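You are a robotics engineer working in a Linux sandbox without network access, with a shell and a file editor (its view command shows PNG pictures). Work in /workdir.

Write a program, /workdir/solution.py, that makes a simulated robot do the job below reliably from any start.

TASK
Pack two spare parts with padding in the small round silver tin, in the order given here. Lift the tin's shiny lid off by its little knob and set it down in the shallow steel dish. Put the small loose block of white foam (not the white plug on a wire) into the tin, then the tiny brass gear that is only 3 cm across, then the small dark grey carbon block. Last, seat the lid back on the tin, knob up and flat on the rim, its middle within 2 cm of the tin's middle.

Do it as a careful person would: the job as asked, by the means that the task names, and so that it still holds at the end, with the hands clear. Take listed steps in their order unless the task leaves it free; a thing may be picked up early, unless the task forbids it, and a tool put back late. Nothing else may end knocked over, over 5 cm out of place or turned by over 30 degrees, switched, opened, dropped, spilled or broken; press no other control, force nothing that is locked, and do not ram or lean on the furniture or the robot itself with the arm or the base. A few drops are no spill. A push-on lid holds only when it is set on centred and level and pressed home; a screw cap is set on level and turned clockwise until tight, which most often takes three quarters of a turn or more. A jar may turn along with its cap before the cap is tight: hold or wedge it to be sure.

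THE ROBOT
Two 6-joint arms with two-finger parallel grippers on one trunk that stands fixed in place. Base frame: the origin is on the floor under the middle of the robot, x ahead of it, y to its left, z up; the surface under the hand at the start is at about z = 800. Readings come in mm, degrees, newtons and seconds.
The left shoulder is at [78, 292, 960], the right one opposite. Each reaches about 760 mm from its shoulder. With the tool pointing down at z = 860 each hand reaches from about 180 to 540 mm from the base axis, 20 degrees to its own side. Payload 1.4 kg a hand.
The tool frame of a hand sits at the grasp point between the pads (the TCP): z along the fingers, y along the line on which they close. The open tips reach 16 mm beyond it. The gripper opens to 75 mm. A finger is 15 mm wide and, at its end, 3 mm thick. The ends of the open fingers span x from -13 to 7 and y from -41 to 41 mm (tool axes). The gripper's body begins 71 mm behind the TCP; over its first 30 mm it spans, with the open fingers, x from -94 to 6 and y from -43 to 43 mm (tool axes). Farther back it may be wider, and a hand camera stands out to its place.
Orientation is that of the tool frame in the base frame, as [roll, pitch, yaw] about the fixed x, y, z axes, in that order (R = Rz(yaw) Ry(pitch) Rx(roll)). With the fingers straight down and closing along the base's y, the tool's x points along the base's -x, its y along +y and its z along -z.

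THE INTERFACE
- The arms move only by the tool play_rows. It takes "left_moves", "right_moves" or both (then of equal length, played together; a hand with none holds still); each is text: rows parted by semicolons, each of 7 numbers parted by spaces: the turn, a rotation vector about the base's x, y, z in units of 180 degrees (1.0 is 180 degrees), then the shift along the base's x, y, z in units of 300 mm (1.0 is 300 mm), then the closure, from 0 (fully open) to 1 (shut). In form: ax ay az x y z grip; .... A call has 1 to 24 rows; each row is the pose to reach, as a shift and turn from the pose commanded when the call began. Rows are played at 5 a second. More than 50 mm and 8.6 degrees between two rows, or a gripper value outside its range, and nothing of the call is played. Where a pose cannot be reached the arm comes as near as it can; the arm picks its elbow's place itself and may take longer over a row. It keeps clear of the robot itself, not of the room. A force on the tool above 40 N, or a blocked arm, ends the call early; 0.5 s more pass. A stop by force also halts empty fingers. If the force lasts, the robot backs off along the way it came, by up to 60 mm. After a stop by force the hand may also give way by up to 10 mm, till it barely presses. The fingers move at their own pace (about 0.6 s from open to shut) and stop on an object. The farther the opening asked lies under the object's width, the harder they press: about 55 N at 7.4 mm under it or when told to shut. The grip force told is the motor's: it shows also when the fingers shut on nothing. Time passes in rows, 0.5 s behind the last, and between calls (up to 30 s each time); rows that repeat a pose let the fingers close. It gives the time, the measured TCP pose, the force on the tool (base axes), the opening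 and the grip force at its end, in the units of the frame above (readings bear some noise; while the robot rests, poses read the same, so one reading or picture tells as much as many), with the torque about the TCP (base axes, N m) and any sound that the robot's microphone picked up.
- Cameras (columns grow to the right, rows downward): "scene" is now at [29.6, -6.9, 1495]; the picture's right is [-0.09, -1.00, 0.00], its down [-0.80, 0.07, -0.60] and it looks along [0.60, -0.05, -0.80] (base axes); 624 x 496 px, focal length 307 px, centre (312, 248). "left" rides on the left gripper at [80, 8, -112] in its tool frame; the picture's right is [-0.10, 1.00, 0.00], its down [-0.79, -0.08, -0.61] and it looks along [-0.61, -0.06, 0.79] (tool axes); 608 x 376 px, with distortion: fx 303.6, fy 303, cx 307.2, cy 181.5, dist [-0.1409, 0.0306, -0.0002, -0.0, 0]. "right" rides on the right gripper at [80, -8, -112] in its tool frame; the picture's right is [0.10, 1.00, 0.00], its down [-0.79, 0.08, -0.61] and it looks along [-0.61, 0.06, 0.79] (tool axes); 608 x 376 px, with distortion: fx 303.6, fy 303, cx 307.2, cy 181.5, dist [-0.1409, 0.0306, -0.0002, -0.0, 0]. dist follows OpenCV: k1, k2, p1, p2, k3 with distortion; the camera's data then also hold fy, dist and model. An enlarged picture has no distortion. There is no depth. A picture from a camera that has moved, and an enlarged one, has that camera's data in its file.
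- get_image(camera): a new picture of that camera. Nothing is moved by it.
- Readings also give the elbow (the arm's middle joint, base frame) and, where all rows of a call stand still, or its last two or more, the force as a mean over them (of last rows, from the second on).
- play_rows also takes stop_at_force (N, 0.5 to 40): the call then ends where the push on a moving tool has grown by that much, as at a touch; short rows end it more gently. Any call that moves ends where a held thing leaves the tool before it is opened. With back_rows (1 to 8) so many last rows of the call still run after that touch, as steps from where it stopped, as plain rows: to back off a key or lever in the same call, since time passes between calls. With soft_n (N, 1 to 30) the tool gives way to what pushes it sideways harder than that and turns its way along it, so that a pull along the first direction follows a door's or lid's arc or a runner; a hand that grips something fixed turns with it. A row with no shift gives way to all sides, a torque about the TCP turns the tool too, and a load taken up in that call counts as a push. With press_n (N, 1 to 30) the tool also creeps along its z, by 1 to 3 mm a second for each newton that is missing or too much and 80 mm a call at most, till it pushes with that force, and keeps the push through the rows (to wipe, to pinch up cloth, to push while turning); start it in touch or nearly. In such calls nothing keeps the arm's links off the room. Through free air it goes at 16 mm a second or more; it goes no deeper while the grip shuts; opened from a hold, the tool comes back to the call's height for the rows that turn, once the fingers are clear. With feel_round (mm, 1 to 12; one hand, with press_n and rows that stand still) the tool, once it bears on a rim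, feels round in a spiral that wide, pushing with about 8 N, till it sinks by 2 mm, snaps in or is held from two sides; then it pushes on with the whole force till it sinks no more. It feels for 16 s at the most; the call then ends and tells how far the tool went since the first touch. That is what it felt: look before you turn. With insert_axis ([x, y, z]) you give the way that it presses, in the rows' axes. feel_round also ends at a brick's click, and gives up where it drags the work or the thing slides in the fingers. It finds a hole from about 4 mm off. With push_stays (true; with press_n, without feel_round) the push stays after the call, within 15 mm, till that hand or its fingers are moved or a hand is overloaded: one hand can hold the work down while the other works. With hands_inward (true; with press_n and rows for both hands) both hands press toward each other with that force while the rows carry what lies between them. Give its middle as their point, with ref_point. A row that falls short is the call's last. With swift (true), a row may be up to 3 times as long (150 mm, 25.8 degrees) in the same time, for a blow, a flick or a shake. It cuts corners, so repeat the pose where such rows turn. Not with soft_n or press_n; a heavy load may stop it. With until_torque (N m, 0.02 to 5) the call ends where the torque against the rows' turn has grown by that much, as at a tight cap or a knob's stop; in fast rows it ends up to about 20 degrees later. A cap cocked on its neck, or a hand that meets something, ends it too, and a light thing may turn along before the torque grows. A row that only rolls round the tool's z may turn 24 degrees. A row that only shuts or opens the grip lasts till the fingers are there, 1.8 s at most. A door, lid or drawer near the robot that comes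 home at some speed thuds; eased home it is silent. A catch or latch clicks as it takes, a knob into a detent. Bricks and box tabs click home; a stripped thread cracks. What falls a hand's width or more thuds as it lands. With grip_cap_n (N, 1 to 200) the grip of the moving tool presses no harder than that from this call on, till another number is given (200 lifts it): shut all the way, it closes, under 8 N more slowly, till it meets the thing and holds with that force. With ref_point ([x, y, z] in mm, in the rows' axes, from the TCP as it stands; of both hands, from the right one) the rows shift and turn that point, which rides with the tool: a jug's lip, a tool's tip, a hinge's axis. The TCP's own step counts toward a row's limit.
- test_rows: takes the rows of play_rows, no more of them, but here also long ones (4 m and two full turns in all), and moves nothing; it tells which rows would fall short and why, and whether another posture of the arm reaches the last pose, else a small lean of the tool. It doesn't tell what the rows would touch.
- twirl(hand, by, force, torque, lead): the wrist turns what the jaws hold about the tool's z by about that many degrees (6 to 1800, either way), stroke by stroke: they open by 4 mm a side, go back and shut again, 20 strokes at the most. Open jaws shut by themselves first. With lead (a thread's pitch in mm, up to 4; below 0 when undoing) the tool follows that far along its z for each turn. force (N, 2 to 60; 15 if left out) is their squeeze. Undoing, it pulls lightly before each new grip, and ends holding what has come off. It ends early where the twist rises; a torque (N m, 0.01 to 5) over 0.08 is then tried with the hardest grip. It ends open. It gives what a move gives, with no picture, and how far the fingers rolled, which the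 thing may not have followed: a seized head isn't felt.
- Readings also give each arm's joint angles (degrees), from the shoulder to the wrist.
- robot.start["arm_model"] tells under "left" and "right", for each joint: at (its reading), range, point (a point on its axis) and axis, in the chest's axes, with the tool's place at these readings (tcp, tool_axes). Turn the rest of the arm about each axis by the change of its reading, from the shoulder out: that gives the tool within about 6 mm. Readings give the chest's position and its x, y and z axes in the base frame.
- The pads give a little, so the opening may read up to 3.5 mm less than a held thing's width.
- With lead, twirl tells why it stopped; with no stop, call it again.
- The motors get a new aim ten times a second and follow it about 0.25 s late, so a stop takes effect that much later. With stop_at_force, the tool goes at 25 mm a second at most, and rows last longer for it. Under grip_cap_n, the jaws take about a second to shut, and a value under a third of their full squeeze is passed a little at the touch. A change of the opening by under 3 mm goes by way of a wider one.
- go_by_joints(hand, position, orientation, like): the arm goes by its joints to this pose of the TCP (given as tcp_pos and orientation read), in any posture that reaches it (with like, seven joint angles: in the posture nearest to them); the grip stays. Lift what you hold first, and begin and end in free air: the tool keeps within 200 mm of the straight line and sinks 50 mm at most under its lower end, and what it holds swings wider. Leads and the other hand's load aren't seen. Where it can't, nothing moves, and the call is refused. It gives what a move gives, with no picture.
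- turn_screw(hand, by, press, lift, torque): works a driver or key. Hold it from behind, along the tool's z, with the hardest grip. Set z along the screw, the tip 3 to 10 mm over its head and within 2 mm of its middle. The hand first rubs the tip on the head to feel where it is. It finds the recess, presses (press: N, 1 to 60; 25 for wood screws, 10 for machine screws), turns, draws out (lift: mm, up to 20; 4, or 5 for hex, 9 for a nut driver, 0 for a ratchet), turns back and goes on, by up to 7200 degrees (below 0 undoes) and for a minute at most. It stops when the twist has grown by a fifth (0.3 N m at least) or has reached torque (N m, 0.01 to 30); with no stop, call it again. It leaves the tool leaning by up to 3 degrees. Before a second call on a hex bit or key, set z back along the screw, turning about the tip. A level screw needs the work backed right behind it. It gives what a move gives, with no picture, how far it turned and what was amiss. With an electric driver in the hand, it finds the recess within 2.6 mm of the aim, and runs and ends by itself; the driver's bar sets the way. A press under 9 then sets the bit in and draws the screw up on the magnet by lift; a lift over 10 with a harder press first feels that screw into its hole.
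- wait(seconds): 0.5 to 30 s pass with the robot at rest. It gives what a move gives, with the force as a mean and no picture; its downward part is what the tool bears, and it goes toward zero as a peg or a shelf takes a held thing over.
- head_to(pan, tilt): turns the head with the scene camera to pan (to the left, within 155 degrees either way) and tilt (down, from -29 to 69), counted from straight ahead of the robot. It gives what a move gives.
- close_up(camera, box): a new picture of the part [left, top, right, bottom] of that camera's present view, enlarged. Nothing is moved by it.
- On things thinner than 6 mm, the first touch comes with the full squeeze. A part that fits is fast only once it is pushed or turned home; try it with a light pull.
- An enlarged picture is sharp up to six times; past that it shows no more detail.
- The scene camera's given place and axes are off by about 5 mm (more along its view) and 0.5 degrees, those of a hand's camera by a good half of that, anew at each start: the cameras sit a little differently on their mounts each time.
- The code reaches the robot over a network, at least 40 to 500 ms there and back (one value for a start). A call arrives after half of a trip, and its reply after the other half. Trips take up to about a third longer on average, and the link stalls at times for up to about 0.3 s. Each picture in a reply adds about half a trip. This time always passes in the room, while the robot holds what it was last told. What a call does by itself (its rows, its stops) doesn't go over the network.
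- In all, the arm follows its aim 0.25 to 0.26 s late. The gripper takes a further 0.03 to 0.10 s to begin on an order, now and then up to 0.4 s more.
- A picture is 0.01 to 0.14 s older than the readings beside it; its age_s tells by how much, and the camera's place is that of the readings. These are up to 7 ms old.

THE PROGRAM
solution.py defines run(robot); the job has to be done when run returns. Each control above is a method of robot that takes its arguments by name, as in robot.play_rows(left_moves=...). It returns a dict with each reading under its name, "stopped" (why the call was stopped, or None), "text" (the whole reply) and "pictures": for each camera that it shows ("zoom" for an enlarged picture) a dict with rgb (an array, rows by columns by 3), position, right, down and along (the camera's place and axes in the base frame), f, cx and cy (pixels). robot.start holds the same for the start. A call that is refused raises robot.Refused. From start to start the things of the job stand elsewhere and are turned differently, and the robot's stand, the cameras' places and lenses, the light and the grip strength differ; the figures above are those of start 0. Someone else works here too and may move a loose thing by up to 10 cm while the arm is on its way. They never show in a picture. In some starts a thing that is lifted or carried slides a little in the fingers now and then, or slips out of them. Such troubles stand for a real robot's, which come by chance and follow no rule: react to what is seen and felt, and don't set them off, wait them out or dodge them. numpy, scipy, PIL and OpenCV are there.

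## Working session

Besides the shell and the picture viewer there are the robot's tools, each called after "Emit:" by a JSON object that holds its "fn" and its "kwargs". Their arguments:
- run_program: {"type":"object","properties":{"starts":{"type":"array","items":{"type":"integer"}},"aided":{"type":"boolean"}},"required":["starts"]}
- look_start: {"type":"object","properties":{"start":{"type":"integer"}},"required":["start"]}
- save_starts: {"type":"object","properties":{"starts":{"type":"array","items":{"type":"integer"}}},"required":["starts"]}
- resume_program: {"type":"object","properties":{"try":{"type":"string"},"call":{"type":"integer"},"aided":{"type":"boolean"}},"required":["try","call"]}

Start 0 reads:
time: 0.0
left_tcp_pos: [278.0, 186.2, 1031.1]
left_orientation: [179.8, 0.2, 179.9]
left_wrist_force: [-0.4, -0.9, -0.3]
left_moment: [0.02, -0.03, 0.0]
left_opening: 75.0
left_finger_force: 0.0
left_joint angles: [23.6, 3.9, 0.0, 88.9, 87.1, 90.2, 23.5]
left_elbow: [95.0, 284.5, 1223.4]
right_tcp_pos: [305.3, -300.6, 884.4]
right_orientation: [-179.6, 0.0, -179.5]
right_wrist_force: [0.1, 0.5, -0.3]
right_moment: [-0.02, -0.02, -0.02]
right_opening: 74.8
right_finger_force: 0.1
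right_joint angles: [0.2, 7.9, 0.0, 118.4, 53.7, 90.4, -0.3]
right_elbow: [117.5, -298.8, 1220.4]
chest position: [-0.1, -0.1, 960.1]
chest axes: [[1.0, 0.0, 0.0], [0.0, 1.0, 0.0], [0.0, 0.0, 1.0]]
head pan, tilt: [-5.3, 53.3]
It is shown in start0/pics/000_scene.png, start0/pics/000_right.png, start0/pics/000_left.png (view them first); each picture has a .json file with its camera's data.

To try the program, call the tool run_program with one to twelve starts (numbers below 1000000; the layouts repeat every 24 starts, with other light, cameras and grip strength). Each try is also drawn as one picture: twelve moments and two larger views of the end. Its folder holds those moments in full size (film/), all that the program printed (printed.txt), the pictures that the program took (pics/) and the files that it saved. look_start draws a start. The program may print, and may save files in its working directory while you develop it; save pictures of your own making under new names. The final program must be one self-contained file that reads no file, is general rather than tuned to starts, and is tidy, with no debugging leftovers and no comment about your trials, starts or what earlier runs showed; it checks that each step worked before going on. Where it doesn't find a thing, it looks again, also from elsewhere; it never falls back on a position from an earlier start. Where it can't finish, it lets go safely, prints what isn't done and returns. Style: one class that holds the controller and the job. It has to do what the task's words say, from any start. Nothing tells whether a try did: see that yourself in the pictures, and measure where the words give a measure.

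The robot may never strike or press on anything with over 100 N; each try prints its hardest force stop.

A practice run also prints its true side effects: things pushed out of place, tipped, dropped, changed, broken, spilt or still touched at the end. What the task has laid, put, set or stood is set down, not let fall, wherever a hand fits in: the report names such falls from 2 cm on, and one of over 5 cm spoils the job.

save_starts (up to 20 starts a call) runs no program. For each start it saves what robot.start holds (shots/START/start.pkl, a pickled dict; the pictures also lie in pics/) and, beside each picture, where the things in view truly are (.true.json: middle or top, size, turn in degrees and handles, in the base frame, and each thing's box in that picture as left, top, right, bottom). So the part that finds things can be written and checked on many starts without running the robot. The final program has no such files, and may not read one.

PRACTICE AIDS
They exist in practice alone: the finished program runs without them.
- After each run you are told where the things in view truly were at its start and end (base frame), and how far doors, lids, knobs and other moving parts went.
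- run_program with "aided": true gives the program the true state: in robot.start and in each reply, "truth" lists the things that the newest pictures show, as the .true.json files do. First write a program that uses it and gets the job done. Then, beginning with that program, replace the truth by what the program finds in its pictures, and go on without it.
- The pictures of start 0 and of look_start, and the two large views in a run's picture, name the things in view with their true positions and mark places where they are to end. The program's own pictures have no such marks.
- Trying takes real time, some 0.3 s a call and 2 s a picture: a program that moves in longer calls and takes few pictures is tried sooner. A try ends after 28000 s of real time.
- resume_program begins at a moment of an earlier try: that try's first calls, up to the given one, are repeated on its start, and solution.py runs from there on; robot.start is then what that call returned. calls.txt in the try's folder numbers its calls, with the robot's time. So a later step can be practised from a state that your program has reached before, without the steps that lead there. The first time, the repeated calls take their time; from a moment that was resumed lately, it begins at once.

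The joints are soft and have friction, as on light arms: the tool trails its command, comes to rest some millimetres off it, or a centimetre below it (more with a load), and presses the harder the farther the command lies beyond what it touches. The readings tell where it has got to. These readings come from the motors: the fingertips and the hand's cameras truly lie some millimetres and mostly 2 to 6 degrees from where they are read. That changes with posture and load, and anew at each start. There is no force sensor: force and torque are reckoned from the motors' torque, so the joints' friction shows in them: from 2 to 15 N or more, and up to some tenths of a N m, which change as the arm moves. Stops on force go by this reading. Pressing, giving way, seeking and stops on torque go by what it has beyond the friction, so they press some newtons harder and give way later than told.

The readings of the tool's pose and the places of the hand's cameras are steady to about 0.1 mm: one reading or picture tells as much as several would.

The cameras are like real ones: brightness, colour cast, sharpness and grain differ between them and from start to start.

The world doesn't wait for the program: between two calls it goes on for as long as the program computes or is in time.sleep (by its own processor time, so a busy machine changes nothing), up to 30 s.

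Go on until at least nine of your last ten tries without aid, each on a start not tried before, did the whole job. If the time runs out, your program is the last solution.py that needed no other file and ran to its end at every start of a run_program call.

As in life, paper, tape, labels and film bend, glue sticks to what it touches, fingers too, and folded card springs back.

```bash
cd /workdir; ls -laR . | head -50; cat start0/pics/*.json; nproc; free -g; python3 -c "import cv2, scipy, numpy; print(cv2.__version__, scipy.__version__, numpy.__version__)"; pip list 2>/dev/null
```

```text
.:
total 16
drwxr-xr-x  4 agent agent 4096 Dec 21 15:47 .
drwxr-xr-x 22 root  root  4096 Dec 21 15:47 ..
drwxr-xr-x  2 agent agent 4096 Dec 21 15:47 pics
drwxr-xr-x  3 agent agent 4096 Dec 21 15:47 start0

./pics:
total 8
drwxr-xr-x 2 agent agent 4096 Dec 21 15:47 .
drwxr-xr-x 4 agent agent 4096 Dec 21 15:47 ..

./start0:
total 12
drwxr-xr-x 3 agent agent 4096 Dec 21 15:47 .
drwxr-xr-x 4 agent agent 4096 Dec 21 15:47 ..
drwxr-xr-x 2 agent agent 4096 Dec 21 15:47 pics

./start0/pics:
total 1068
drwxr-xr-x 2 agent agent   4096 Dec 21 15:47 .
drwxr-xr-x 3 agent agent   4096 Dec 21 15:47 ..
-rw-r--r-- 1 agent agent    273 Jan  1  1970 000_left.json
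-rw-r--r-- 1 agent agent 304795 Jan  1  1970 000_left.png
-rw-r--r-- 1 agent agent    274 Jan  1  1970 000_right.json
-rw-r--r-- 1 agent agent 298741 Jan  1  1970 000_right.png
-rw-r--r-- 1 agent agent    195 Jan  1  1970 000_scene.json
-rw-r--r-- 1 agent agent 466120 Jan  1  1970 000_scene.png
{"position": [197.9, 194.2, 1142.2], "right": [0.098, 0.9952, 0.0034], "down": [0.7852, -0.0795, 0.6141], "along": [0.6114, -0.0575, -0.7892], "f": 303.6, "cx": 307.2, "cy": 181.5, "fy": 303.0, "dist": [-0.1409, 0.0306, -0.0002, -0.0, 0], "model": "radial", "age_s": 0.055}{"position": [224.9, -308.3, 996.2], "right": [-0.1067, 0.9943, -0.0073], "down": [0.7868, 0.0889, 0.6107], "along": [0.6079, 0.0594, -0.7918], "f": 303.6, "cx": 307.2, "cy": 181.5, "fy": 303.0, "dist": [-0.1409, 0.0306, -0.0002, -0.0, 0], "model": "radial", "age_s": 0.042}{"position": [29.6, -6.9, 1495.0], "right": [-0.0916, -0.9958, 0.0], "down": [-0.7982, 0.0734, -0.5979], "along": [0.5954, -0.0547, -0.8016], "f": 306.8, "cx": 312.0, "cy": 248.0, "age_s": 0.043}2
               total        used        free      shared  buff/cache   available
Mem:               3           0           3           0           0           3
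Swap:              0           0           0
4.12.0 1.16.1 2.3.5
```

View /workdir/start0/pics/000_scene.png

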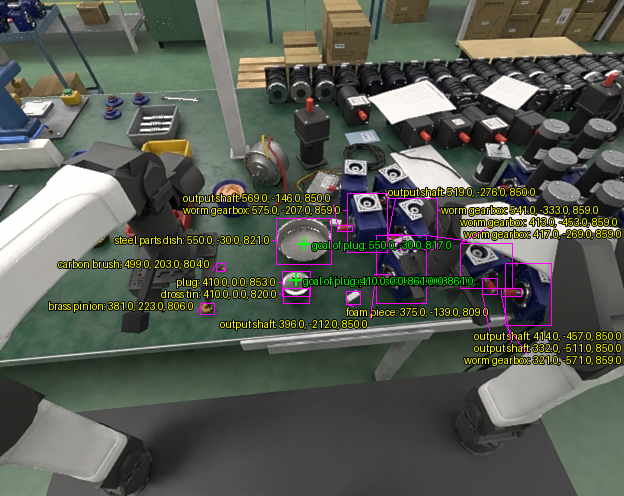

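View /workdir/start0/pics/000_right.png

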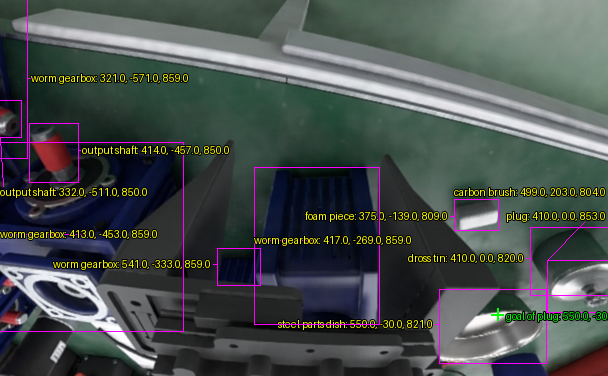

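View /workdir/start0/pics/000_left.png

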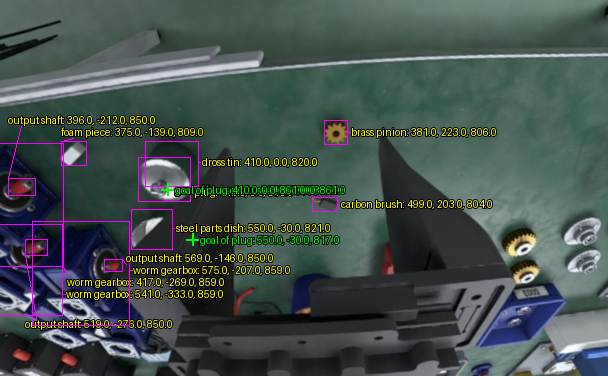

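Emit:
{"fn": "save_starts", "kwargs": {"starts": [0,1,2,3,4,5,6,7,8,9,10,11,12,13,14,15,16,17,18,19]}}

```text
shots/0: start.pkl, pics/000_scene.true.json, pics/000_right.true.json, pics/000_left.true.json
shots/1: start.pkl, pics/000_scene.true.json, pics/000_right.true.json, pics/000_left.true.json
shots/2: start.pkl, pics/000_scene.true.json, pics/000_right.true.json, pics/000_left.true.json
shots/3: start.pkl, pics/000_scene.true.json, pics/000_right.true.json, pics/000_left.true.json
shots/4: start.pkl, pics/000_scene.true.json, pics/000_right.true.json, pics/000_left.true.json
shots/5: start.pkl, pics/000_scene.true.json, pics/000_right.true.json, pics/000_left.true.json
shots/6: start.pkl, pics/000_scene.true.json, pics/000_right.true.json, pics/000_left.true.json
shots/7: start.pkl, pics/000_scene.true.json, pics/000_right.true.json, pics/000_left.true.json
shots/8: start.pkl, pics/000_scene.true.json, pics/000_right.true.json, pics/000_left.true.json
shots/9: start.pkl, pics/000_scene.true.json, pics/000_right.true.json, pics/000_left.true.json
shots/10: start.pkl, pics/000_scene.true.json, pics/000_right.true.json, pics/000_left.true.json
shots/11: start.pkl, pics/000_scene.true.json, pics/000_right.true.json, pics/000_left.true.json
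shots/12: start.pkl, pics/000_scene.true.json, pics/000_right.true.json, pics/000_left.true.json
shots/13: start.pkl, pics/000_scene.true.json, pics/000_right.true.json, pics/000_left.true.json
shots/14: start.pkl, pics/000_scene.true.json, pics/000_right.true.json, pics/000_left.true.json
shots/15: start.pkl, pics/000_scene.true.json, pics/000_right.true.json, pics/000_left.true.json
shots/16: start.pkl, pics/000_scene.true.json, pics/000_right.true.json, pics/000_left.true.json
shots/17: start.pkl, pics/000_scene.true.json, pics/000_right.true.json, pics/000_left.true.json
shots/18: start.pkl, pics/000_scene.true.json, pics/000_right.true.json, pics/000_left.true.json
shots/19: start.pkl, pics/000_scene.true.json, pics/000_right.true.json, pics/000_left.true.json
```

Emit:
{"fn": "save_starts", "kwargs": {"starts": [20,21,22,23,24,25,26,27,28,29,30,31,32,33,34,35,36,37,38,39]}}

```text
shots/20: start.pkl, pics/000_scene.true.json, pics/000_right.true.json, pics/000_left.true.json
shots/21: start.pkl, pics/000_scene.true.json, pics/000_right.true.json, pics/000_left.true.json
shots/22: start.pkl, pics/000_scene.true.json, pics/000_right.true.json, pics/000_left.true.json
shots/23: start.pkl, pics/000_scene.true.json, pics/000_right.true.json, pics/000_left.true.json
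shots/24: start.pkl, pics/000_scene.true.json, pics/000_right.true.json, pics/000_left.true.json
shots/25: start.pkl, pics/000_scene.true.json, pics/000_right.true.json, pics/000_left.true.json
shots/26: start.pkl, pics/000_scene.true.json, pics/000_right.true.json, pics/000_left.true.json
shots/27: start.pkl, pics/000_scene.true.json, pics/000_right.true.json, pics/000_left.true.json
shots/28: start.pkl, pics/000_scene.true.json, pics/000_right.true.json, pics/000_left.true.json
shots/29: start.pkl, pics/000_scene.true.json, pics/000_right.true.json, pics/000_left.true.json
shots/30: start.pkl, pics/000_scene.true.json, pics/000_right.true.json, pics/000_left.true.json
shots/31: start.pkl, pics/000_scene.true.json, pics/000_right.true.json, pics/000_left.true.json
shots/32: start.pkl, pics/000_scene.true.json, pics/000_right.true.json, pics/000_left.true.json
shots/33: start.pkl, pics/000_scene.true.json, pics/000_right.true.json, pics/000_left.true.json
shots/34: start.pkl, pics/000_scene.true.json, pics/000_right.true.json, pics/000_left.true.json
shots/35: start.pkl, pics/000_scene.true.json, pics/000_right.true.json, pics/000_left.true.json
shots/36: start.pkl, pics/000_scene.true.json, pics/000_right.true.json, pics/000_left.true.json
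shots/37: start.pkl, pics/000_scene.true.json, pics/000_right.true.json, pics/000_left.true.json
shots/38: start.pkl, pics/000_scene.true.json, pics/000_right.true.json, pics/000_left.true.json
shots/39: start.pkl, pics/000_scene.true.json, pics/000_right.true.json, pics/000_left.true.json
```

```bash
cd /workdir; ls shots/0 shots/0/pics; cat shots/0/pics/000_scene.true.json; python3 -c "
import pickle
s=pickle.load(open('shots/0/start.pkl','rb'))
for k,v in s.items():
    if k=='pictures':
        for c,p in v.items(): print(c,{a:(b if a!='rgb' else b.shape) for a,b in p.items()})
    else: print(k,repr(v))
"
```

```text
shots/0:
pics
start.pkl

shots/0/pics:
000_left.json
000_left.png
000_left.true.json
000_right.json
000_right.png
000_right.true.json
000_scene.json
000_scene.png
000_scene.true.json
{"time_s": 0.0, "things": [{"name": "plug", "centre": [410.0, 0.0, 853.0], "size": [68.0, 68.0, 27.0], "yaw": -180.0, "tilt": 0, "foot_top_z": [840.0, 867.0], "handles": [[410.0, 0.0, 862.0]], "box": [282, 271, 310, 296]}, {"name": "steel parts dish", "centre": [550.0, -30.0, 821.0], "size": [150.0, 146.0, 42.0], "yaw": 180.0, "tilt": 0, "foot_top_z": [800.0, 842.0], "box": [276, 218, 331, 264]}, {"name": "foam piece", "centre": [375.0, -139.0, 809.0], "corners": [[377.0, -156.0, 814.0], [389.0, -150.0, 805.0], [373.0, -122.0, 805.0], [361.0, -129.0, 814.0]], "top_z": 818.0, "box": [346, 291, 360, 304]}, {"name": "dross tin", "centre": [410.0, 0.0, 820.0], "size": [66.0, 66.0, 40.0], "yaw": -180.0, "tilt": 0, "foot_top_z": [800.0, 840.0], "box": [283, 288, 309, 303]}, {"name": "brass pinion", "centre": [381.0, 223.0, 806.0], "size": [30.0, 30.0, 12.0], "yaw": 38.0, "tilt": 0, "foot_top_z": [800.0, 812.0], "box": [200, 303, 214, 314]}, {"name": "carbon brush", "centre": [499.0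, 203.0, 804.0], "size": [39.0, 14.0, 9.0], "yaw": -120.0, "tilt": 0, "foot_top_z": [800.0, 809.0], "box": [216, 263, 225, 271]}, {"name": "worm gearbox", "centre": [417.0, -269.0, 859.0], "size": [114.0, 74.0, 119.0], "yaw": -164.0, "tilt": 0, "foot_top_z": [800.0, 919.0], "box": [376, 235, 426, 303]}, {"name": "output shaft", "centre": [396.0, -212.0, 850.0], "moves": "turns", "axis": [0.28, -0.96, 0.0], "pivot": [413.0, -270.0, 850.0], "now": -0.0, "shut_open": [-2.0, 2.0], "box": [374, 274, 390, 285]}, {"name": "worm gearbox", "centre": [413.0, -453.0, 859.0], "size": [114.0, 74.0, 119.0], "yaw": -80.0, "tilt": 0, "foot_top_z": [800.0, 919.0], "box": [460, 243, 512, 288]}, {"name": "output shaft", "centre": [414.0, -457.0, 850.0], "moves": "turns", "axis": [0.98, 0.17, 0.0], "pivot": [414.0, -457.0, 850.0], "now": 0.0, "shut_open": [-2.0, 2.0], "box": [482, 278, 497, 294]}, {"name": "output shaft", "centre": [332.0, -511.0, 850.0], "moves": "turns", "axis": [-0.24, -0.97, 0.0], "pivot": [317.0, -570.0, 850.0], "now": -0.0, "shut_open": [-2.0, 2.0], "box": [501, 288, 521, 296]}, {"name": "output shaft", "centre": [519.0, -276.0, 850.0], "moves": "turns", "axis": [0.31, -0.95, 0.0], "pivot": [537.0, -334.0, 850.0], "now": -0.0, "shut_open": [-2.0, 2.0], "box": [388, 234, 402, 242]}, {"name": "worm gearbox", "centre": [541.0, -333.0, 859.0], "size": [114.0, 74.0, 119.0], "yaw": -162.0, "tilt": 0, "foot_top_z": [800.0, 919.0], "box": [387, 198, 437, 249]}, {"name": "worm gearbox", "centre": [321.0, -571.0, 859.0], "size": [114.0, 74.0, 119.0], "yaw": 166.0, "tilt": 0, "foot_top_z": [800.0, 919.0], "box": [505, 263, 551, 325]}, {"name": "worm gearbox", "centre": [575.0, -207.0, 859.0], "size": [114.0, 74.0, 119.0], "yaw": -178.0, "tilt": 0, "foot_top_z": [800.0, 919.0], "box":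 [347, 193, 387, 252]}, {"name": "output shaft", "centre": [569.0, -146.0, 850.0], "moves": "turns", "axis": [0.03, -1.0, 0.0], "pivot": [571.0, -207.0, 850.0], "now": -0.0, "shut_open": [-2.0, 2.0], "box": [337, 225, 352, 231]}]}stopped None
text 'time: 0.0\nleft_tcp_pos: [278.0, 186.2, 1031.1]\nleft_orientation: [179.8, 0.2, 179.9]\nleft_wrist_force: [-0.4, -0.9, -0.3]\nleft_moment: [0.02, -0.03, 0.0]\nleft_opening: 75.0\nleft_finger_force: 0.0\nleft_joint angles: [23.6, 3.9, 0.0, 88.9, 87.1, 90.2, 23.5]\nleft_elbow: [95.0, 284.5, 1223.4]\nright_tcp_pos: [305.3, -300.6, 884.4]\nright_orientation: [-179.6, 0.0, -179.5]\nright_wrist_force: [0.1, 0.5, -0.3]\nright_moment: [-0.02, -0.02, -0.02]\nright_opening: 74.8\nright_finger_force: 0.1\nright_joint angles: [0.2, 7.9, 0.0, 118.4, 53.7, 90.4, -0.3]\nright_elbow: [117.5, -298.8, 1220.4]\nchest position: [-0.1, -0.1, 960.1]\nchest axes: [[1.0, 0.0, 0.0], [0.0, 1.0, 0.0], [0.0, 0.0, 1.0]]\nhead pan, tilt: [-5.3, 53.3]'
time 0.0
left_tcp_pos [278.0, 186.2, 1031.1]
left_orientation [179.8, 0.2, 179.9]
left_wrist_force [-0.4, -0.9, -0.3]
left_moment [0.02, -0.03, 0.0]
left_opening 75.0
left_finger_force 0.0
left_joint angles [23.6, 3.9, 0.0, 88.9, 87.1, 90.2, 23.5]
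left_elbow [95.0, 284.5, 1223.4]
right_tcp_pos [305.3, -300.6, 884.4]
right_orientation [-179.6, 0.0, -179.5]
right_wrist_force [0.1, 0.5, -0.3]
right_moment [-0.02, -0.02, -0.02]
right_opening 74.8
right_finger_force 0.1
right_joint angles [0.2, 7.9, 0.0, 118.4, 53.7, 90.4, -0.3]
right_elbow [117.5, -298.8, 1220.4]
chest position [-0.1, -0.1, 960.1]
chest axes [[1.0, 0.0, 0.0], [0.0, 1.0, 0.0], [0.0, 0.0, 1.0]]
head pan, tilt [-5.3, 53.3]
scene {'position': array([  29.6,   -6.9, 1495. ]), 'right': array([-0.0916, -0.9958,  0.    ]), 'down': array([-0.7982,  0.0734, -0.5979]), 'along': array([ 0.5954, -0.0547, -0.8016]), 'f': 306.8, 'cx': 312.0, 'cy': 248.0, 'age_s': 0.043, 'rgb': (496, 624, 3)}
right {'position': array([ 224.9, -308.3,  996.2]), 'right': array([-0.1067,  0.9943, -0.0073]), 'down': array([0.7868, 0.0889, 0.6107]), 'along': array([ 0.6079,  0.0594, -0.7918]), 'f': 303.6, 'cx': 307.2, 'cy': 181.5, 'fy': 303.0, 'dist': array([-0.1409,  0.0306, -0.0002, -0.    ,  0.    ]), 'model': 'radial', 'age_s': 0.042, 'rgb': (376, 608, 3)}
left {'position': array([ 197.9,  194.2, 1142.2]), 'right': array([0.098 , 0.9952, 0.0034]), 'down': array([ 0.7852, -0.0795,  0.6141]), 'along': array([ 0.6114, -0.0575, -0.7892]), 'f': 303.6, 'cx': 307.2, 'cy': 181.5, 'fy': 303.0, 'dist': array([-0.1409,  0.0306, -0.0002, -0.    ,  0.    ]), 'model': 'radial', 'age_s': 0.055, 'rgb': (376, 608, 3)}
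arm_model {'left': {'at': [23.62, 3.87, 0.0, 88.91, 87.14, 90.2, 23.52], 'range': [[-148.0, 173.0], [-88.0, 118.0], [0.0, 0.0], [2.0, 175.0], [-88.0, 88.0], [2.0, 178.0], [-118.0, 118.0]], 'point': [[60.0, 300.0, -40.9], [78.3, 292.0, 0.0], [78.3, 292.0, 0.0], [94.6, 284.8, 263.4], [321.5, 185.6, 311.5], [357.8, 169.7, 237.5], [321.7, 185.7, 202.2]], 'axis': [[0.0, 0.0, -1.0], [0.4007, 0.9162, 0.0], [0.0, 0.0, 0.0], [0.4007, 0.9162, 0.0], [0.4007, 0.9162, 0.0], [0.9162, -0.4007, 0.0015], [-0.0028, -0.0027, 1.0]], 'slides': [False, False, False, False, False, False, False], 'tcp': [278.1, 186.1, 71.0], 'tool_axes': [[-1.0, 0.0019, -0.0028], [0.0018, 1.0, 0.0027], [0.0028, 0.0027, -1.0]]}, 'right': {'at': [0.22, 7.91, 0.0, 118.41, 53.72, 90.45, -0.26], 'range': [[-148.0, 173.0], [-88.0, 118.0], [0.0, 0.0], [2.0, 175.0], [-88.0, 88.0], [2.0, 178.0], [-118.0, 118.0]], 'point': [[60.0, -300.0, -40.9], [80.0, -299.9, 0.0], [80.0, -299.9, 0.0], [116.4, -299.8, 261.5], [349.3, -298.9, 164.7], [388.7, -298.7, 90.7], [349.2, -299.2, 55.4]], 'axis': [[0.0, 0.0, 1.0], [-0.0038, 1.0, 0.0], [0.0, 0.0, 0.0], [-0.0038, 1.0, 0.0], [-0.0038, 1.0, 0.0], [-1.0, -0.0038, 0.0008], [-0.0008, -0.0078, -1.0]], 'slides': [False, False, False, False, False, False, False], 'tcp': [305.1, -300.6, -75.6], 'tool_axes': [[-1.0, -0.0083, 0.0008], [-0.0083, 0.9999, -0.0078], [-0.0008, -0.0078, -1.0]]}}
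```

View /workdir/shots/0/pics/000_scene.png

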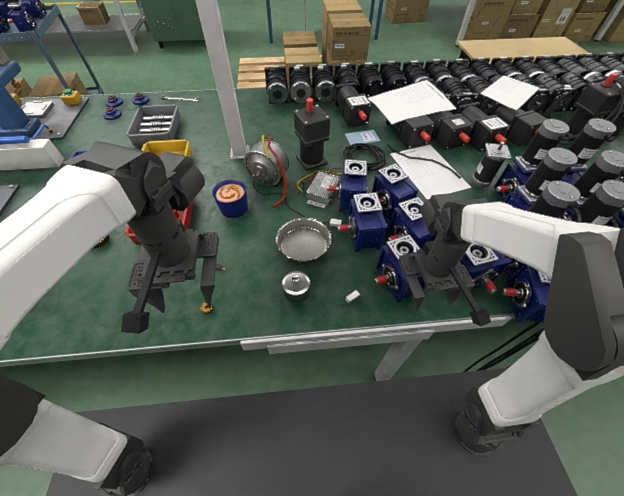

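```bash
cd /workdir; cat > stats.py <<'E'
import pickle, json, numpy as np
for s in range(40):
    st=pickle.load(open(f'shots/{s}/start.pkl','rb'))
    T={}
    gb=[]
    for c in ('left','right','scene'):
        for t in json.load(open(f'shots/{s}/pics/000_{c}.true.json'))['things']:
            T[t['name']]=t
    def f(n):
        t=T.get(n)
        if not t: return '--'
        return f"{[int(x) for x in t['centre']]} {[int(x) for x in t.get('size',[])]} {t.get('yaw','')}"
    print(s,'tin',f('dross tin'),'|lid',f('plug'),'|dish',f('steel parts dish'))
    print('    foam',f('foam piece'),T.get('foam piece',{}).get('top_z'),'|gear',f('brass pinion'),'|carb',f('carbon brush'), set(T)-{'dross tin','plug','steel parts dish','foam piece','brass pinion','carbon brush','worm gearbox','output shaft'})
    print('    L',st['left_tcp_pos'],'R',st['right_tcp_pos'],st['head pan, tilt'],st['chest position'],st['pictures']['scene']['position'],st['pictures']['scene']['f'], st['pictures']['left']['f'])
E
python3 stats.py
```

```text
0 tin [410, 0, 820] [66, 66, 40] -180.0 |lid [410, 0, 853] [68, 68, 27] -180.0 |dish [550, -30, 821] [150, 146, 42] 180.0
    foam [375, -139, 809] []  818.0 |gear [381, 223, 806] [30, 30, 12] 38.0 |carb [499, 203, 804] [39, 14, 9] -120.0 set()
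    L [278.0, 186.2, 1031.1] R [305.3, -300.6, 884.4] [-5.3, 53.3] [-0.1, -0.1, 960.1] [  29.6   -6.9 1495. ] 306.8 303.6
1 tin [410, -50, 820] [66, 66, 40] 180.0 |lid [410, -50, 853] [68, 68, 27] 180.0 |dish [550, -80, 821] [150, 146, 42] 180.0
    foam [375, -189, 809] []  818.0 |gear [338, -30, 806] [30, 30, 12] 153.0 |carb [508, 72, 804] [39, 14, 9] 44.0 {'white connector', 'worm wheel', 'shaft sleeve'}
    L [303.7, 298.6, 1030.1] R [244.2, -124.7, 1030.6] [13.2, 50.5] [-0.0, 0.1, 960.0] [  30.7   18.  1498.7] 239.9 303.6
2 tin [410, 0, 820] [66, 66, 40] 180.0 |lid [410, 0, 853] [68, 68, 27] 180.0 |dish [550, -30, 821] [150, 146, 42] 180.0
    foam [375, -139, 809] []  818.0 |gear [335, 29, 806] [30, 30, 12] -172.0 |carb [392, 216, 804] [39, 14, 9] 118.0 {'white connector'}
    L [243.8, 122.0, 1030.9] R [248.5, -112.7, 1031.3] [-9.5, 49.5] [0.2, -0.1, 960.0] [  32.7  -13.2 1500.1] 279.8 303.6
3 tin [410, 0, 820] [66, 66, 40] 180.0 |lid [410, 0, 853] [68, 68, 27] 180.0 |dish [550, -30, 821] [150, 146, 42] 180.0
    foam [375, -139, 809] []  818.0 |gear [459, 160, 806] [30, 30, 12] -142.0 |carb [532, 177, 804] [39, 14, 9] 172.0 {'white connector'}
    L [247.2, 118.8, 1030.8] R [262.5, -87.3, 1030.0] [4.6, 53.6] [-0.0, -0.0, 960.1] [  29.5    6.  1494.6] 304.2 303.6
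4 tin [410, 0, 820] [66, 66, 40] 180.0 |lid [410, 0, 853] [68, 68, 27] 180.0 |dish [550, -30, 821] [150, 146, 42] 180.0
    foam [375, -139, 809] []  818.0 |gear [450, 169, 806] [30, 30, 12] 133.0 |carb [523, 71, 804] [39, 14, 9] 0.0 {'shaft sleeve'}
    L [305.2, 299.5, 1030.1] R [245.4, -118.7, 1031.2] [-0.7, 53.9] [0.0, -0.0, 960.0] [ 2.9300e+01 -1.0000e+00  1.4941e+03] 260.2 303.6
5 tin [460, 0, 820] [66, 66, 40] 180.0 |lid [460, 0, 853] [68, 68, 27] 180.0 |dish [595, 3, 821] [150, 146, 42] 84.0
    foam [425, -139, 809] []  818.0 |gear [392, 239, 806] [30, 30, 12] -92.0 |carb [619, 189, 804] [39, 14, 9] 61.0 set()
    L [244.1, 120.6, 1031.3] R [254.9, -99.3, 1030.4] [11.3, 45.1] [-0.3, -0.0, 960.1] [  36.1   16.4 1506.5] 285.8 303.6
6 tin [410, 0, 820] [66, 66, 40] 180.0 |lid [410, 0, 853] [68, 68, 27] 180.0 |dish [550, -30, 821] [150, 146, 42] 180.0
    foam [375, -139, 809] []  818.0 |gear [415, 91, 806] [30, 30, 12] -178.0 |carb [585, 82, 804] [39, 14, 9] 10.0 {'white connector'}
    L [248.7, 114.7, 1031.2] R [256.2, -95.9, 1029.9] [0.5, 65.6] [0.1, 0.1, 960.0] [1.5400e+01 4.0000e-01 1.4802e+03] 232.6 303.6
7 tin [410, -50, 820] [66, 66, 40] 180.0 |lid [410, -50, 853] [68, 68, 27] 180.0 |dish [550, -80, 821] [150, 146, 42] 180.0
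    foam [375, -189, 809] []  818.0 |gear [408, 68, 806] [30, 30, 12] 43.0 |carb [520, 45, 804] [39, 14, 9] 33.0 {'white connector', 'shaft sleeve'}
    L [306.5, 302.5, 1031.4] R [289.6, -164.8, 1031.5] [-12.5, 53.9] [-0.0, -0.0, 960.0] [  27.5  -16.2 1494.1] 306.4 303.6
8 tin [360, -50, 820] [66, 66, 40] 180.0 |lid [360, -50, 853] [68, 68, 27] 180.0 |dish [500, -80, 821] [150, 146, 42] 180.0
    foam [325, -189, 809] []  818.0 |gear [333, 82, 806] [30, 30, 12] 86.0 |carb [440, 43, 804] [39, 14, 9] 5.0 {'white connector'}
    L [306.5, 302.1, 1029.3] R [323.7, -227.4, 1030.3] [-14.3, 68.6] [-0.0, -0.2, 960.0] [   9.6  -14.2 1477. ] 262.9 303.6
9 tin [410, 0, 820] [66, 66, 40] 180.0 |lid [410, 0, 853] [68, 68, 27] 180.0 |dish [550, -30, 821] [150, 146, 42] 180.0
    foam [375, -139, 809] []  818.0 |gear [410, 67, 806] [30, 30, 12] 92.0 |carb [471, 228, 804] [39, 14, 9] 51.0 {'white connector'}
    L [243.1, 122.6, 1031.2] R [249.4, -112.2, 1030.9] [1.7, 61.3] [-0.0, 0.0, 960.1] [  20.8    2.  1484.9] 275.0 303.6
10 tin [410, -50, 820] [66, 66, 40] 180.0 |lid [410, -50, 853] [68, 68, 27] 180.0 |dish [537, -52, 821] [150, 146, 42] -92.0
    foam [375, -189, 809] []  818.0 |gear [311, 87, 806] [30, 30, 12] -11.0 |carb [440, 170, 804] [39, 14, 9] 28.0 {'white connector'}
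    L [248.3, 110.1, 1031.9] R [285.1, -171.5, 1031.5] [10.2, 60.2] [-0.1, -0.1, 960.1] [  21.1   12.1 1486.3] 312.7 303.6
11 tin [410, -50, 820] [66, 66, 40] 180.0 |lid [410, -50, 853] [68, 68, 27] 180.0 |dish [550, -80, 821] [150, 146, 42] 180.0
    foam [375, -189, 809] []  818.0 |gear [344, -61, 806] [30, 30, 12] 33.0 |carb [505, 49, 804] [39, 14, 9] -174.0 {'white connector', 'shaft sleeve'}
    L [306.4, 299.3, 1030.5] R [288.8, -165.5, 1031.3] [-14.7, 59.9] [0.0, -0.1, 960.1] [  20.3  -17.4 1486.6] 283.1 303.6
12 tin [410, -50, 820] [66, 66, 40] 180.0 |lid [410, -50, 853] [68, 68, 27] 180.0 |dish [550, -80, 821] [150, 146, 42] 180.0
    foam [375, -189, 809] []  818.0 |gear [475, 145, 806] [30, 30, 12] -22.0 |carb [393, 142, 804] [39, 14, 9] 109.0 {'white connector'}
    L [252.3, 106.5, 1031.0] R [285.5, -171.2, 1031.2] [11.2, 48.3] [-0.1, 0.0, 960.0] [  33.4   15.7 1501.8] 290.3 303.6
13 tin [360, 50, 820] [66, 66, 40] -180.0 |lid [360, 50, 853] [68, 68, 27] -180.0 |dish [500, 20, 821] [150, 146, 42] 180.0
    foam [325, -89, 809] []  818.0 |gear [287, 225, 806] [30, 30, 12] -135.0 |carb [447, 266, 804] [39, 14, 9] -87.0 {'gear motor'}
    L [316.1, 235.2, 1031.3] R [471.3, -443.7, 884.8] [21.3, 65.7] [0.1, -0.2, 959.9] [  11.1   22.3 1480. ] 298.5 303.6
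14 tin [410, 0, 820] [66, 66, 40] -180.0 |lid [410, 0, 853] [68, 68, 27] -180.0 |dish [544, 6, 821] [150, 146, 42] 7.0
    foam [375, -139, 809] []  818.0 |gear [352, 131, 806] [30, 30, 12] 87.0 |carb [553, 194, 804] [39, 14, 9] -130.0 set()
    L [247.1, 117.6, 1031.0] R [304.5, -301.2, 884.3] [14.0, 49.6] [-0.1, -0.0, 960.0] [  31.3   19.3 1499.9] 272.2 303.6
15 tin [410, -50, 820] [66, 66, 40] 180.0 |lid [410, -50, 853] [68, 68, 27] 180.0 |dish [552, -13, 821] [150, 146, 42] 94.0
    foam [375, -189, 809] []  818.0 |gear [327, 161, 806] [30, 30, 12] 166.0 |carb [492, 174, 804] [39, 14, 9] 164.0 {'white connector', 'worm wheel', 'shaft sleeve'}
    L [305.5, 298.4, 1031.7] R [249.1, -112.4, 1031.1] [16.4, 55.6] [0.1, 0.0, 960.0] [  25.5   21.  1490.5] 241.5 303.6
16 tin [460, -50, 820] [66, 66, 40] 180.0 |lid [460, -50, 853] [68, 68, 27] 180.0 |dish [600, -80, 821] [150, 146, 42] 180.0
    foam [425, -189, 809] []  818.0 |gear [514, 175, 806] [30, 30, 12] -153.0 |carb [572, 109, 804] [39, 14, 9] 177.0 {'white connector'}
    L [245.9, 116.8, 1031.4] R [298.5, -154.7, 1033.5] [6.7, 56.8] [0.0, 0.0, 959.9] [  25.7    8.4 1490.4] 248.9 303.6
17 tin [460, 0, 820] [66, 66, 40] 180.0 |lid [460, 0, 853] [68, 68, 27] 180.0 |dish [600, -30, 821] [150, 146, 42] 180.0
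    foam [425, -139, 809] []  818.0 |gear [442, 128, 806] [30, 30, 12] 130.0 |carb [391, 48, 804] [39, 14, 9] -96.0 {'white connector'}
    L [257.3, 94.5, 1030.4] R [301.7, -156.4, 1033.1] [7.6, 52.9] [-0.0, -0.0, 960.1] [  29.7   10.  1495.5] 257.9 303.6
18 tin [460, -50, 820] [66, 66, 40] 180.0 |lid [460, -50, 853] [68, 68, 27] 180.0 |dish [582, -27, 821] [150, 146, 42] -1.0
    foam [425, -189, 809] []  818.0 |gear [471, 159, 806] [30, 30, 12] -117.0 |carb [526, 200, 804] [39, 14, 9] 42.0 set()
    L [243.1, 121.1, 1031.4] R [266.9, -90.4, 1030.9] [10.6, 64.9] [0.0, 0.1, 959.9] [  15.3   11.4 1480.9] 244.1 303.6
19 tin [460, 0, 820] [66, 66, 40] -180.0 |lid [460, 0, 853] [68, 68, 27] -180.0 |dish [600, -30, 821] [150, 146, 42] 180.0
    foam [425, -139, 809] []  818.0 |gear [541, 208, 806] [30, 30, 12] -48.0 |carb [489, 96, 804] [39, 14, 9] -50.0 set()
    L [289.1, 163.7, 1031.6] R [307.3, -302.2, 884.6] [-4.8, 58.3] [-0.1, 0.0, 959.9] [  24.1   -5.9 1488.5] 280.5 303.6
20 tin [360, -50, 820] [66, 66, 40] -180.0 |lid [360, -50, 853] [68, 68, 27] -180.0 |dish [500, -80, 821] [150, 146, 42] 180.0
    foam [325, -189, 809] []  818.0 |gear [261, 135, 806] [30, 30, 12] -16.0 |carb [321, 172, 804] [39, 14, 9] -153.0 {'white connector', 'shaft sleeve'}
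    L [248.0, 116.2, 1031.4] R [249.8, -112.5, 1031.1] [15.9, 58.0] [0.2, 0.1, 960.0] [  22.1   19.3 1488.9] 243.8 303.6
21 tin [410, 0, 820] [66, 66, 40] 180.0 |lid [410, 0, 853] [68, 68, 27] 180.0 |dish [550, -30, 821] [150, 146, 42] 180.0
    foam [375, -139, 809] []  818.0 |gear [353, 229, 806] [30, 30, 12] 87.0 |carb [541, 149, 804] [39, 14, 9] 130.0 {'white connector'}
    L [249.1, 115.8, 1031.1] R [252.1, -106.4, 1031.4] [-4.7, 52.8] [0.0, -0.2, 960.0] [  30.2   -6.4 1495.5] 251.6 303.6
22 tin [360, -50, 820] [66, 66, 40] 180.0 |lid [360, -50, 853] [68, 68, 27] 180.0 |dish [496, -59, 821] [150, 146, 42] -89.0
    foam [325, -189, 809] []  818.0 |gear [401, 70, 806] [30, 30, 12] 98.0 |carb [447, 150, 804] [39, 14, 9] -65.0 {'white connector', 'shaft sleeve'}
    L [307.3, 300.0, 1030.8] R [284.2, -175.9, 1030.9] [12.4, 53.7] [-0.1, -0.0, 960.1] [  27.9   16.2 1494.5] 295.6 303.6
23 tin [410, 0, 820] [66, 66, 40] -180.0 |lid [410, 0, 853] [68, 68, 27] -180.0 |dish [550, -30, 821] [150, 146, 42] 180.0
    foam [375, -139, 809] []  818.0 |gear [474, 185, 806] [30, 30, 12] 152.0 |carb [442, 127, 804] [39, 14, 9] 176.0 set()
    L [253.3, 99.2, 1031.2] R [304.9, -299.8, 884.3] [8.9, 48.2] [-0.0, -0.2, 960.0] [  34.    12.5 1502. ] 272.8 303.6
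24 tin [410, 0, 820] [66, 66, 40] -180.0 |lid [410, 0, 853] [68, 68, 27] -180.0 |dish [550, -30, 821] [150, 146, 42] 180.0
    foam [375, -139, 809] []  818.0 |gear [381, 223, 806] [30, 30, 12] 38.0 |carb [499, 203, 804] [39, 14, 9] -120.0 set()
    L [285.6, 170.8, 1031.4] R [305.5, -302.9, 884.4] [-8.9, 52.5] [-0.1, 0.1, 959.9] [  29.9  -11.8 1496.1] 322.7 303.6
25 tin [410, -50, 820] [66, 66, 40] -180.0 |lid [410, -50, 853] [68, 68, 27] -180.0 |dish [550, -80, 821] [150, 146, 42] 180.0
    foam [375, -189, 809] []  818.0 |gear [338, -30, 806] [30, 30, 12] 153.0 |carb [508, 72, 804] [39, 14, 9] 44.0 {'white connector', 'worm wheel', 'shaft sleeve'}
    L [305.0, 300.0, 1031.0] R [246.3, -115.5, 1031.2] [5.5, 55.5] [0.1, 0.0, 960.0] [  27.3    7.1 1492.1] 302.0 303.6
26 tin [410, 0, 820] [66, 66, 40] -180.0 |lid [410, 0, 853] [68, 68, 27] -180.0 |dish [550, -30, 821] [150, 146, 42] 180.0
    foam [375, -139, 809] []  818.0 |gear [335, 29, 806] [30, 30, 12] -172.0 |carb [391, 217, 804] [39, 14, 9] 118.0 {'white connector'}
    L [247.7, 116.1, 1031.1] R [242.6, -122.4, 1031.8] [1.0, 59.9] [0.1, -0.1, 959.9] [2.2500e+01 1.2000e+00 1.4866e+03] 269.8 303.6
27 tin [410, 0, 820] [66, 66, 40] -180.0 |lid [410, 0, 853] [68, 68, 27] -180.0 |dish [550, -30, 821] [150, 146, 42] 180.0
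    foam [375, -139, 809] []  818.0 |gear [459, 160, 806] [30, 30, 12] -142.0 |carb [532, 177, 804] [39, 14, 9] 172.0 set()
    L [286.8, 169.4, 1031.4] R [308.6, -303.2, 885.4] [3.0, 66.0] [0.0, 0.1, 960.0] [  14.9    3.2 1479.8] 278.0 303.6
28 tin [410, 0, 820] [66, 66, 40] -180.0 |lid [410, 0, 853] [68, 68, 27] -180.0 |dish [550, -30, 821] [150, 146, 42] 180.0
    foam [375, -139, 809] []  818.0 |gear [450, 169, 806] [30, 30, 12] 133.0 |carb [523, 71, 804] [39, 14, 9] 0.0 {'white connector'}
    L [245.1, 120.0, 1030.6] R [245.0, -116.9, 1031.4] [-10.4, 51.7] [-0.2, 0.1, 960.2] [  30.3  -14.1 1497.1] 269.8 303.6
29 tin [460, 0, 820] [66, 66, 40] -180.0 |lid [460, 0, 853] [68, 68, 27] -180.0 |dish [595, 3, 821] [150, 146, 42] 84.0
    foam [425, -139, 809] []  818.0 |gear [392, 239, 806] [30, 30, 12] -92.0 |carb [619, 190, 804] [39, 14, 9] 61.0 set()
    L [245.9, 116.7, 1031.5] R [306.4, -300.3, 884.4] [20.8, 63.3] [0.1, 0.1, 960.1] [  14.3   22.9 1482.7] 314.4 303.6
30 tin [410, 0, 820] [66, 66, 40] 180.0 |lid [410, 0, 853] [68, 68, 27] 180.0 |dish [550, -30, 821] [150, 146, 42] 180.0
    foam [375, -139, 809] []  818.0 |gear [415, 91, 806] [30, 30, 12] -178.0 |carb [585, 82, 804] [39, 14, 9] 10.0 {'white connector'}
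    L [249.6, 108.0, 1031.5] R [256.3, -96.2, 1030.0] [8.4, 48.5] [0.3, 0.1, 960.0] [  33.9   11.8 1501.6] 255.5 303.6
31 tin [410, -50, 820] [66, 66, 40] 180.0 |lid [410, -50, 853] [68, 68, 27] 180.0 |dish [550, -80, 821] [150, 146, 42] 180.0
    foam [375, -189, 809] []  818.0 |gear [408, 68, 806] [30, 30, 12] 43.0 |carb [520, 45, 804] [39, 14, 9] 33.0 {'white connector', 'worm wheel', 'shaft sleeve'}
    L [306.2, 299.7, 1030.4] R [250.8, -109.2, 1031.4] [-15.7, 46.5] [-0.1, 0.0, 960.0] [  33.5  -22.4 1504.4] 279.3 303.6
32 tin [360, -50, 820] [66, 66, 40] 180.0 |lid [360, -50, 853] [68, 68, 27] 180.0 |dish [500, -80, 821] [150, 146, 42] 180.0
    foam [325, -189, 809] []  818.0 |gear [333, 82, 806] [30, 30, 12] 86.0 |carb [440, 43, 804] [39, 14, 9] 5.0 {'white connector', 'shaft sleeve'}
    L [305.8, 297.9, 1029.7] R [294.9, -158.0, 1030.5] [-25.4, 61.6] [-0.0, -0.2, 960.1] [  14.1  -28.5 1484.6] 322.9 303.6
33 tin [410, 0, 820] [66, 66, 40] -180.0 |lid [410, 0, 853] [68, 68, 27] -180.0 |dish [550, -30, 821] [150, 146, 42] 180.0
    foam [375, -139, 809] []  818.0 |gear [410, 67, 806] [30, 30, 12] 92.0 |carb -- {'gear motor'}
    L [245.3, 117.9, 1031.0] R [304.9, -302.0, 884.4] [14.6, 65.0] [0.1, -0.1, 959.8] [  14.2   15.7 1480.8] 280.0 303.6
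34 tin [410, -50, 820] [66, 66, 40] 180.0 |lid [410, -50, 853] [68, 68, 27] 180.0 |dish [537, -52, 821] [150, 146, 42] -92.0
    foam [375, -189, 809] []  818.0 |gear [311, 87, 806] [30, 30, 12] -11.0 |carb [440, 170, 804] [39, 14, 9] 28.0 {'shaft sleeve'}
    L [306.3, 302.2, 1032.7] R [284.5, -171.8, 1031.5] [3.0, 55.0] [-0.0, -0.1, 960.1] [  28.1    3.9 1492.7] 280.9 303.6
35 tin [410, -50, 820] [66, 66, 40] 180.0 |lid [410, -50, 853] [68, 68, 27] 180.0 |dish [550, -80, 821] [150, 146, 42] 180.0
    foam [375, -189, 809] []  818.0 |gear [344, -61, 806] [30, 30, 12] 33.0 |carb [505, 49, 804] [39, 14, 9] -174.0 {'white connector'}
    L [306.5, 297.8, 1030.1] R [319.2, -231.2, 1030.6] [-4.4, 57.8] [0.1, -0.1, 960.2] [  24.7   -5.4 1489.2] 323.8 303.6
36 tin [410, -50, 820] [66, 66, 40] 180.0 |lid [410, -50, 853] [68, 68, 27] 180.0 |dish [550, -80, 821] [150, 146, 42] 180.0
    foam [375, -189, 809] []  818.0 |gear [475, 145, 806] [30, 30, 12] -22.0 |carb [393, 142, 804] [39, 14, 9] 109.0 {'white connector', 'worm wheel', 'shaft sleeve'}
    L [306.1, 297.8, 1029.2] R [255.0, -97.5, 1029.9] [-16.5, 63.8] [0.1, -0.1, 960.0] [  15.1  -18.  1482.1] 300.0 303.6
37 tin [360, 50, 820] [66, 66, 40] -180.0 |lid [360, 50, 853] [68, 68, 27] -180.0 |dish [500, 20, 821] [150, 146, 42] 180.0
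    foam [325, -89, 809] []  818.0 |gear [287, 225, 806] [30, 30, 12] -135.0 |carb [447, 266, 804] [39, 14, 9] -87.0 {'gear motor'}
    L [286.5, 170.5, 1031.2] R [471.4, -443.4, 883.8] [-5.3, 65.0] [-0.1, -0.2, 960.0] [  16.    -5.7 1480.8] 273.3 303.6
38 tin [410, 0, 820] [66, 66, 40] -180.0 |lid [410, 0, 853] [68, 68, 27] -180.0 |dish [544, 6, 821] [150, 146, 42] 7.0
    foam [375, -139, 809] []  818.0 |gear [352, 131, 806] [30, 30, 12] 87.0 |carb [553, 194, 804] [39, 14, 9] -130.0 set()
    L [288.3, 166.9, 1031.3] R [305.0, -302.0, 884.3] [-6.6, 53.1] [-0.1, 0.1, 960.0] [  29.7   -8.8 1495.2] 269.9 303.6
39 tin [410, -50, 820] [66, 66, 40] -180.0 |lid [410, -50, 853] [68, 68, 27] -180.0 |dish [552, -13, 821] [150, 146, 42] 94.0
    foam [375, -189, 809] []  818.0 |gear [327, 161, 806] [30, 30, 12] 167.0 |carb [492, 174, 804] [39, 14, 9] 164.0 set()
    L [248.2, 111.8, 1030.9] R [306.3, -302.0, 884.3] [12.3, 62.7] [-0.0, 0.1, 960.0] [  17.6   13.9 1483.3] 282.8 303.6
```

```bash
cd /workdir; mkdir -p v; cat > mont.py <<'E'
import sys, cv2, numpy as np
def mont(ims, cols, out, scale=1.0):
    ims=[cv2.resize(i,None,fx=scale,fy=scale,interpolation=cv2.INTER_CUBIC if scale>1 else cv2.INTER_AREA) if scale!=1 else i for i in ims]
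    h=max(i.shape[0] for i in ims); w=max(i.shape[1] for i in ims)
    rows=(len(ims)+cols-1)//cols
    M=np.zeros((rows*h,cols*w,3),np.uint8)
    for k,i in enumerate(ims):
        M[(k//cols)*h:(k//cols)*h+i.shape[0],(k%cols)*w:(k%cols)*w+i.shape[1]]=i
    cv2.imwrite(out,M)
if __name__=='__main__':
    out=sys.argv[1]; cols=int(sys.argv[2]); sc=float(sys.argv[3])
    ims=[]
    for f in sys.argv[4:]:
        i=cv2.imread(f); cv2.putText(i,f[-28:],(2,12),0,0.45,(0,255,255),1); ims.append(i)
    mont(ims,cols,out,sc)
E
python3 - <<'E'
import cv2
from mont import mont
ims=[]
for s in range(12):
    i=cv2.imread(f'shots/{s}/pics/000_scene.png')[130:390,80:560].copy(); cv2.putText(i,str(s),(2,14),0,0.5,(0,255,255),1); ims.append(i)
mont(ims,3,'v/a.png',1.2)
ims=[]
for s in range(12,24):
    i=cv2.imread(f'shots/{s}/pics/000_scene.png')[130:390,80:560].copy(); cv2.putText(i,str(s),(2,14),0,0.5,(0,255,255),1); ims.append(i)
mont(ims,3,'v/b.png',1.2)
E
```

```text
(no output)
```

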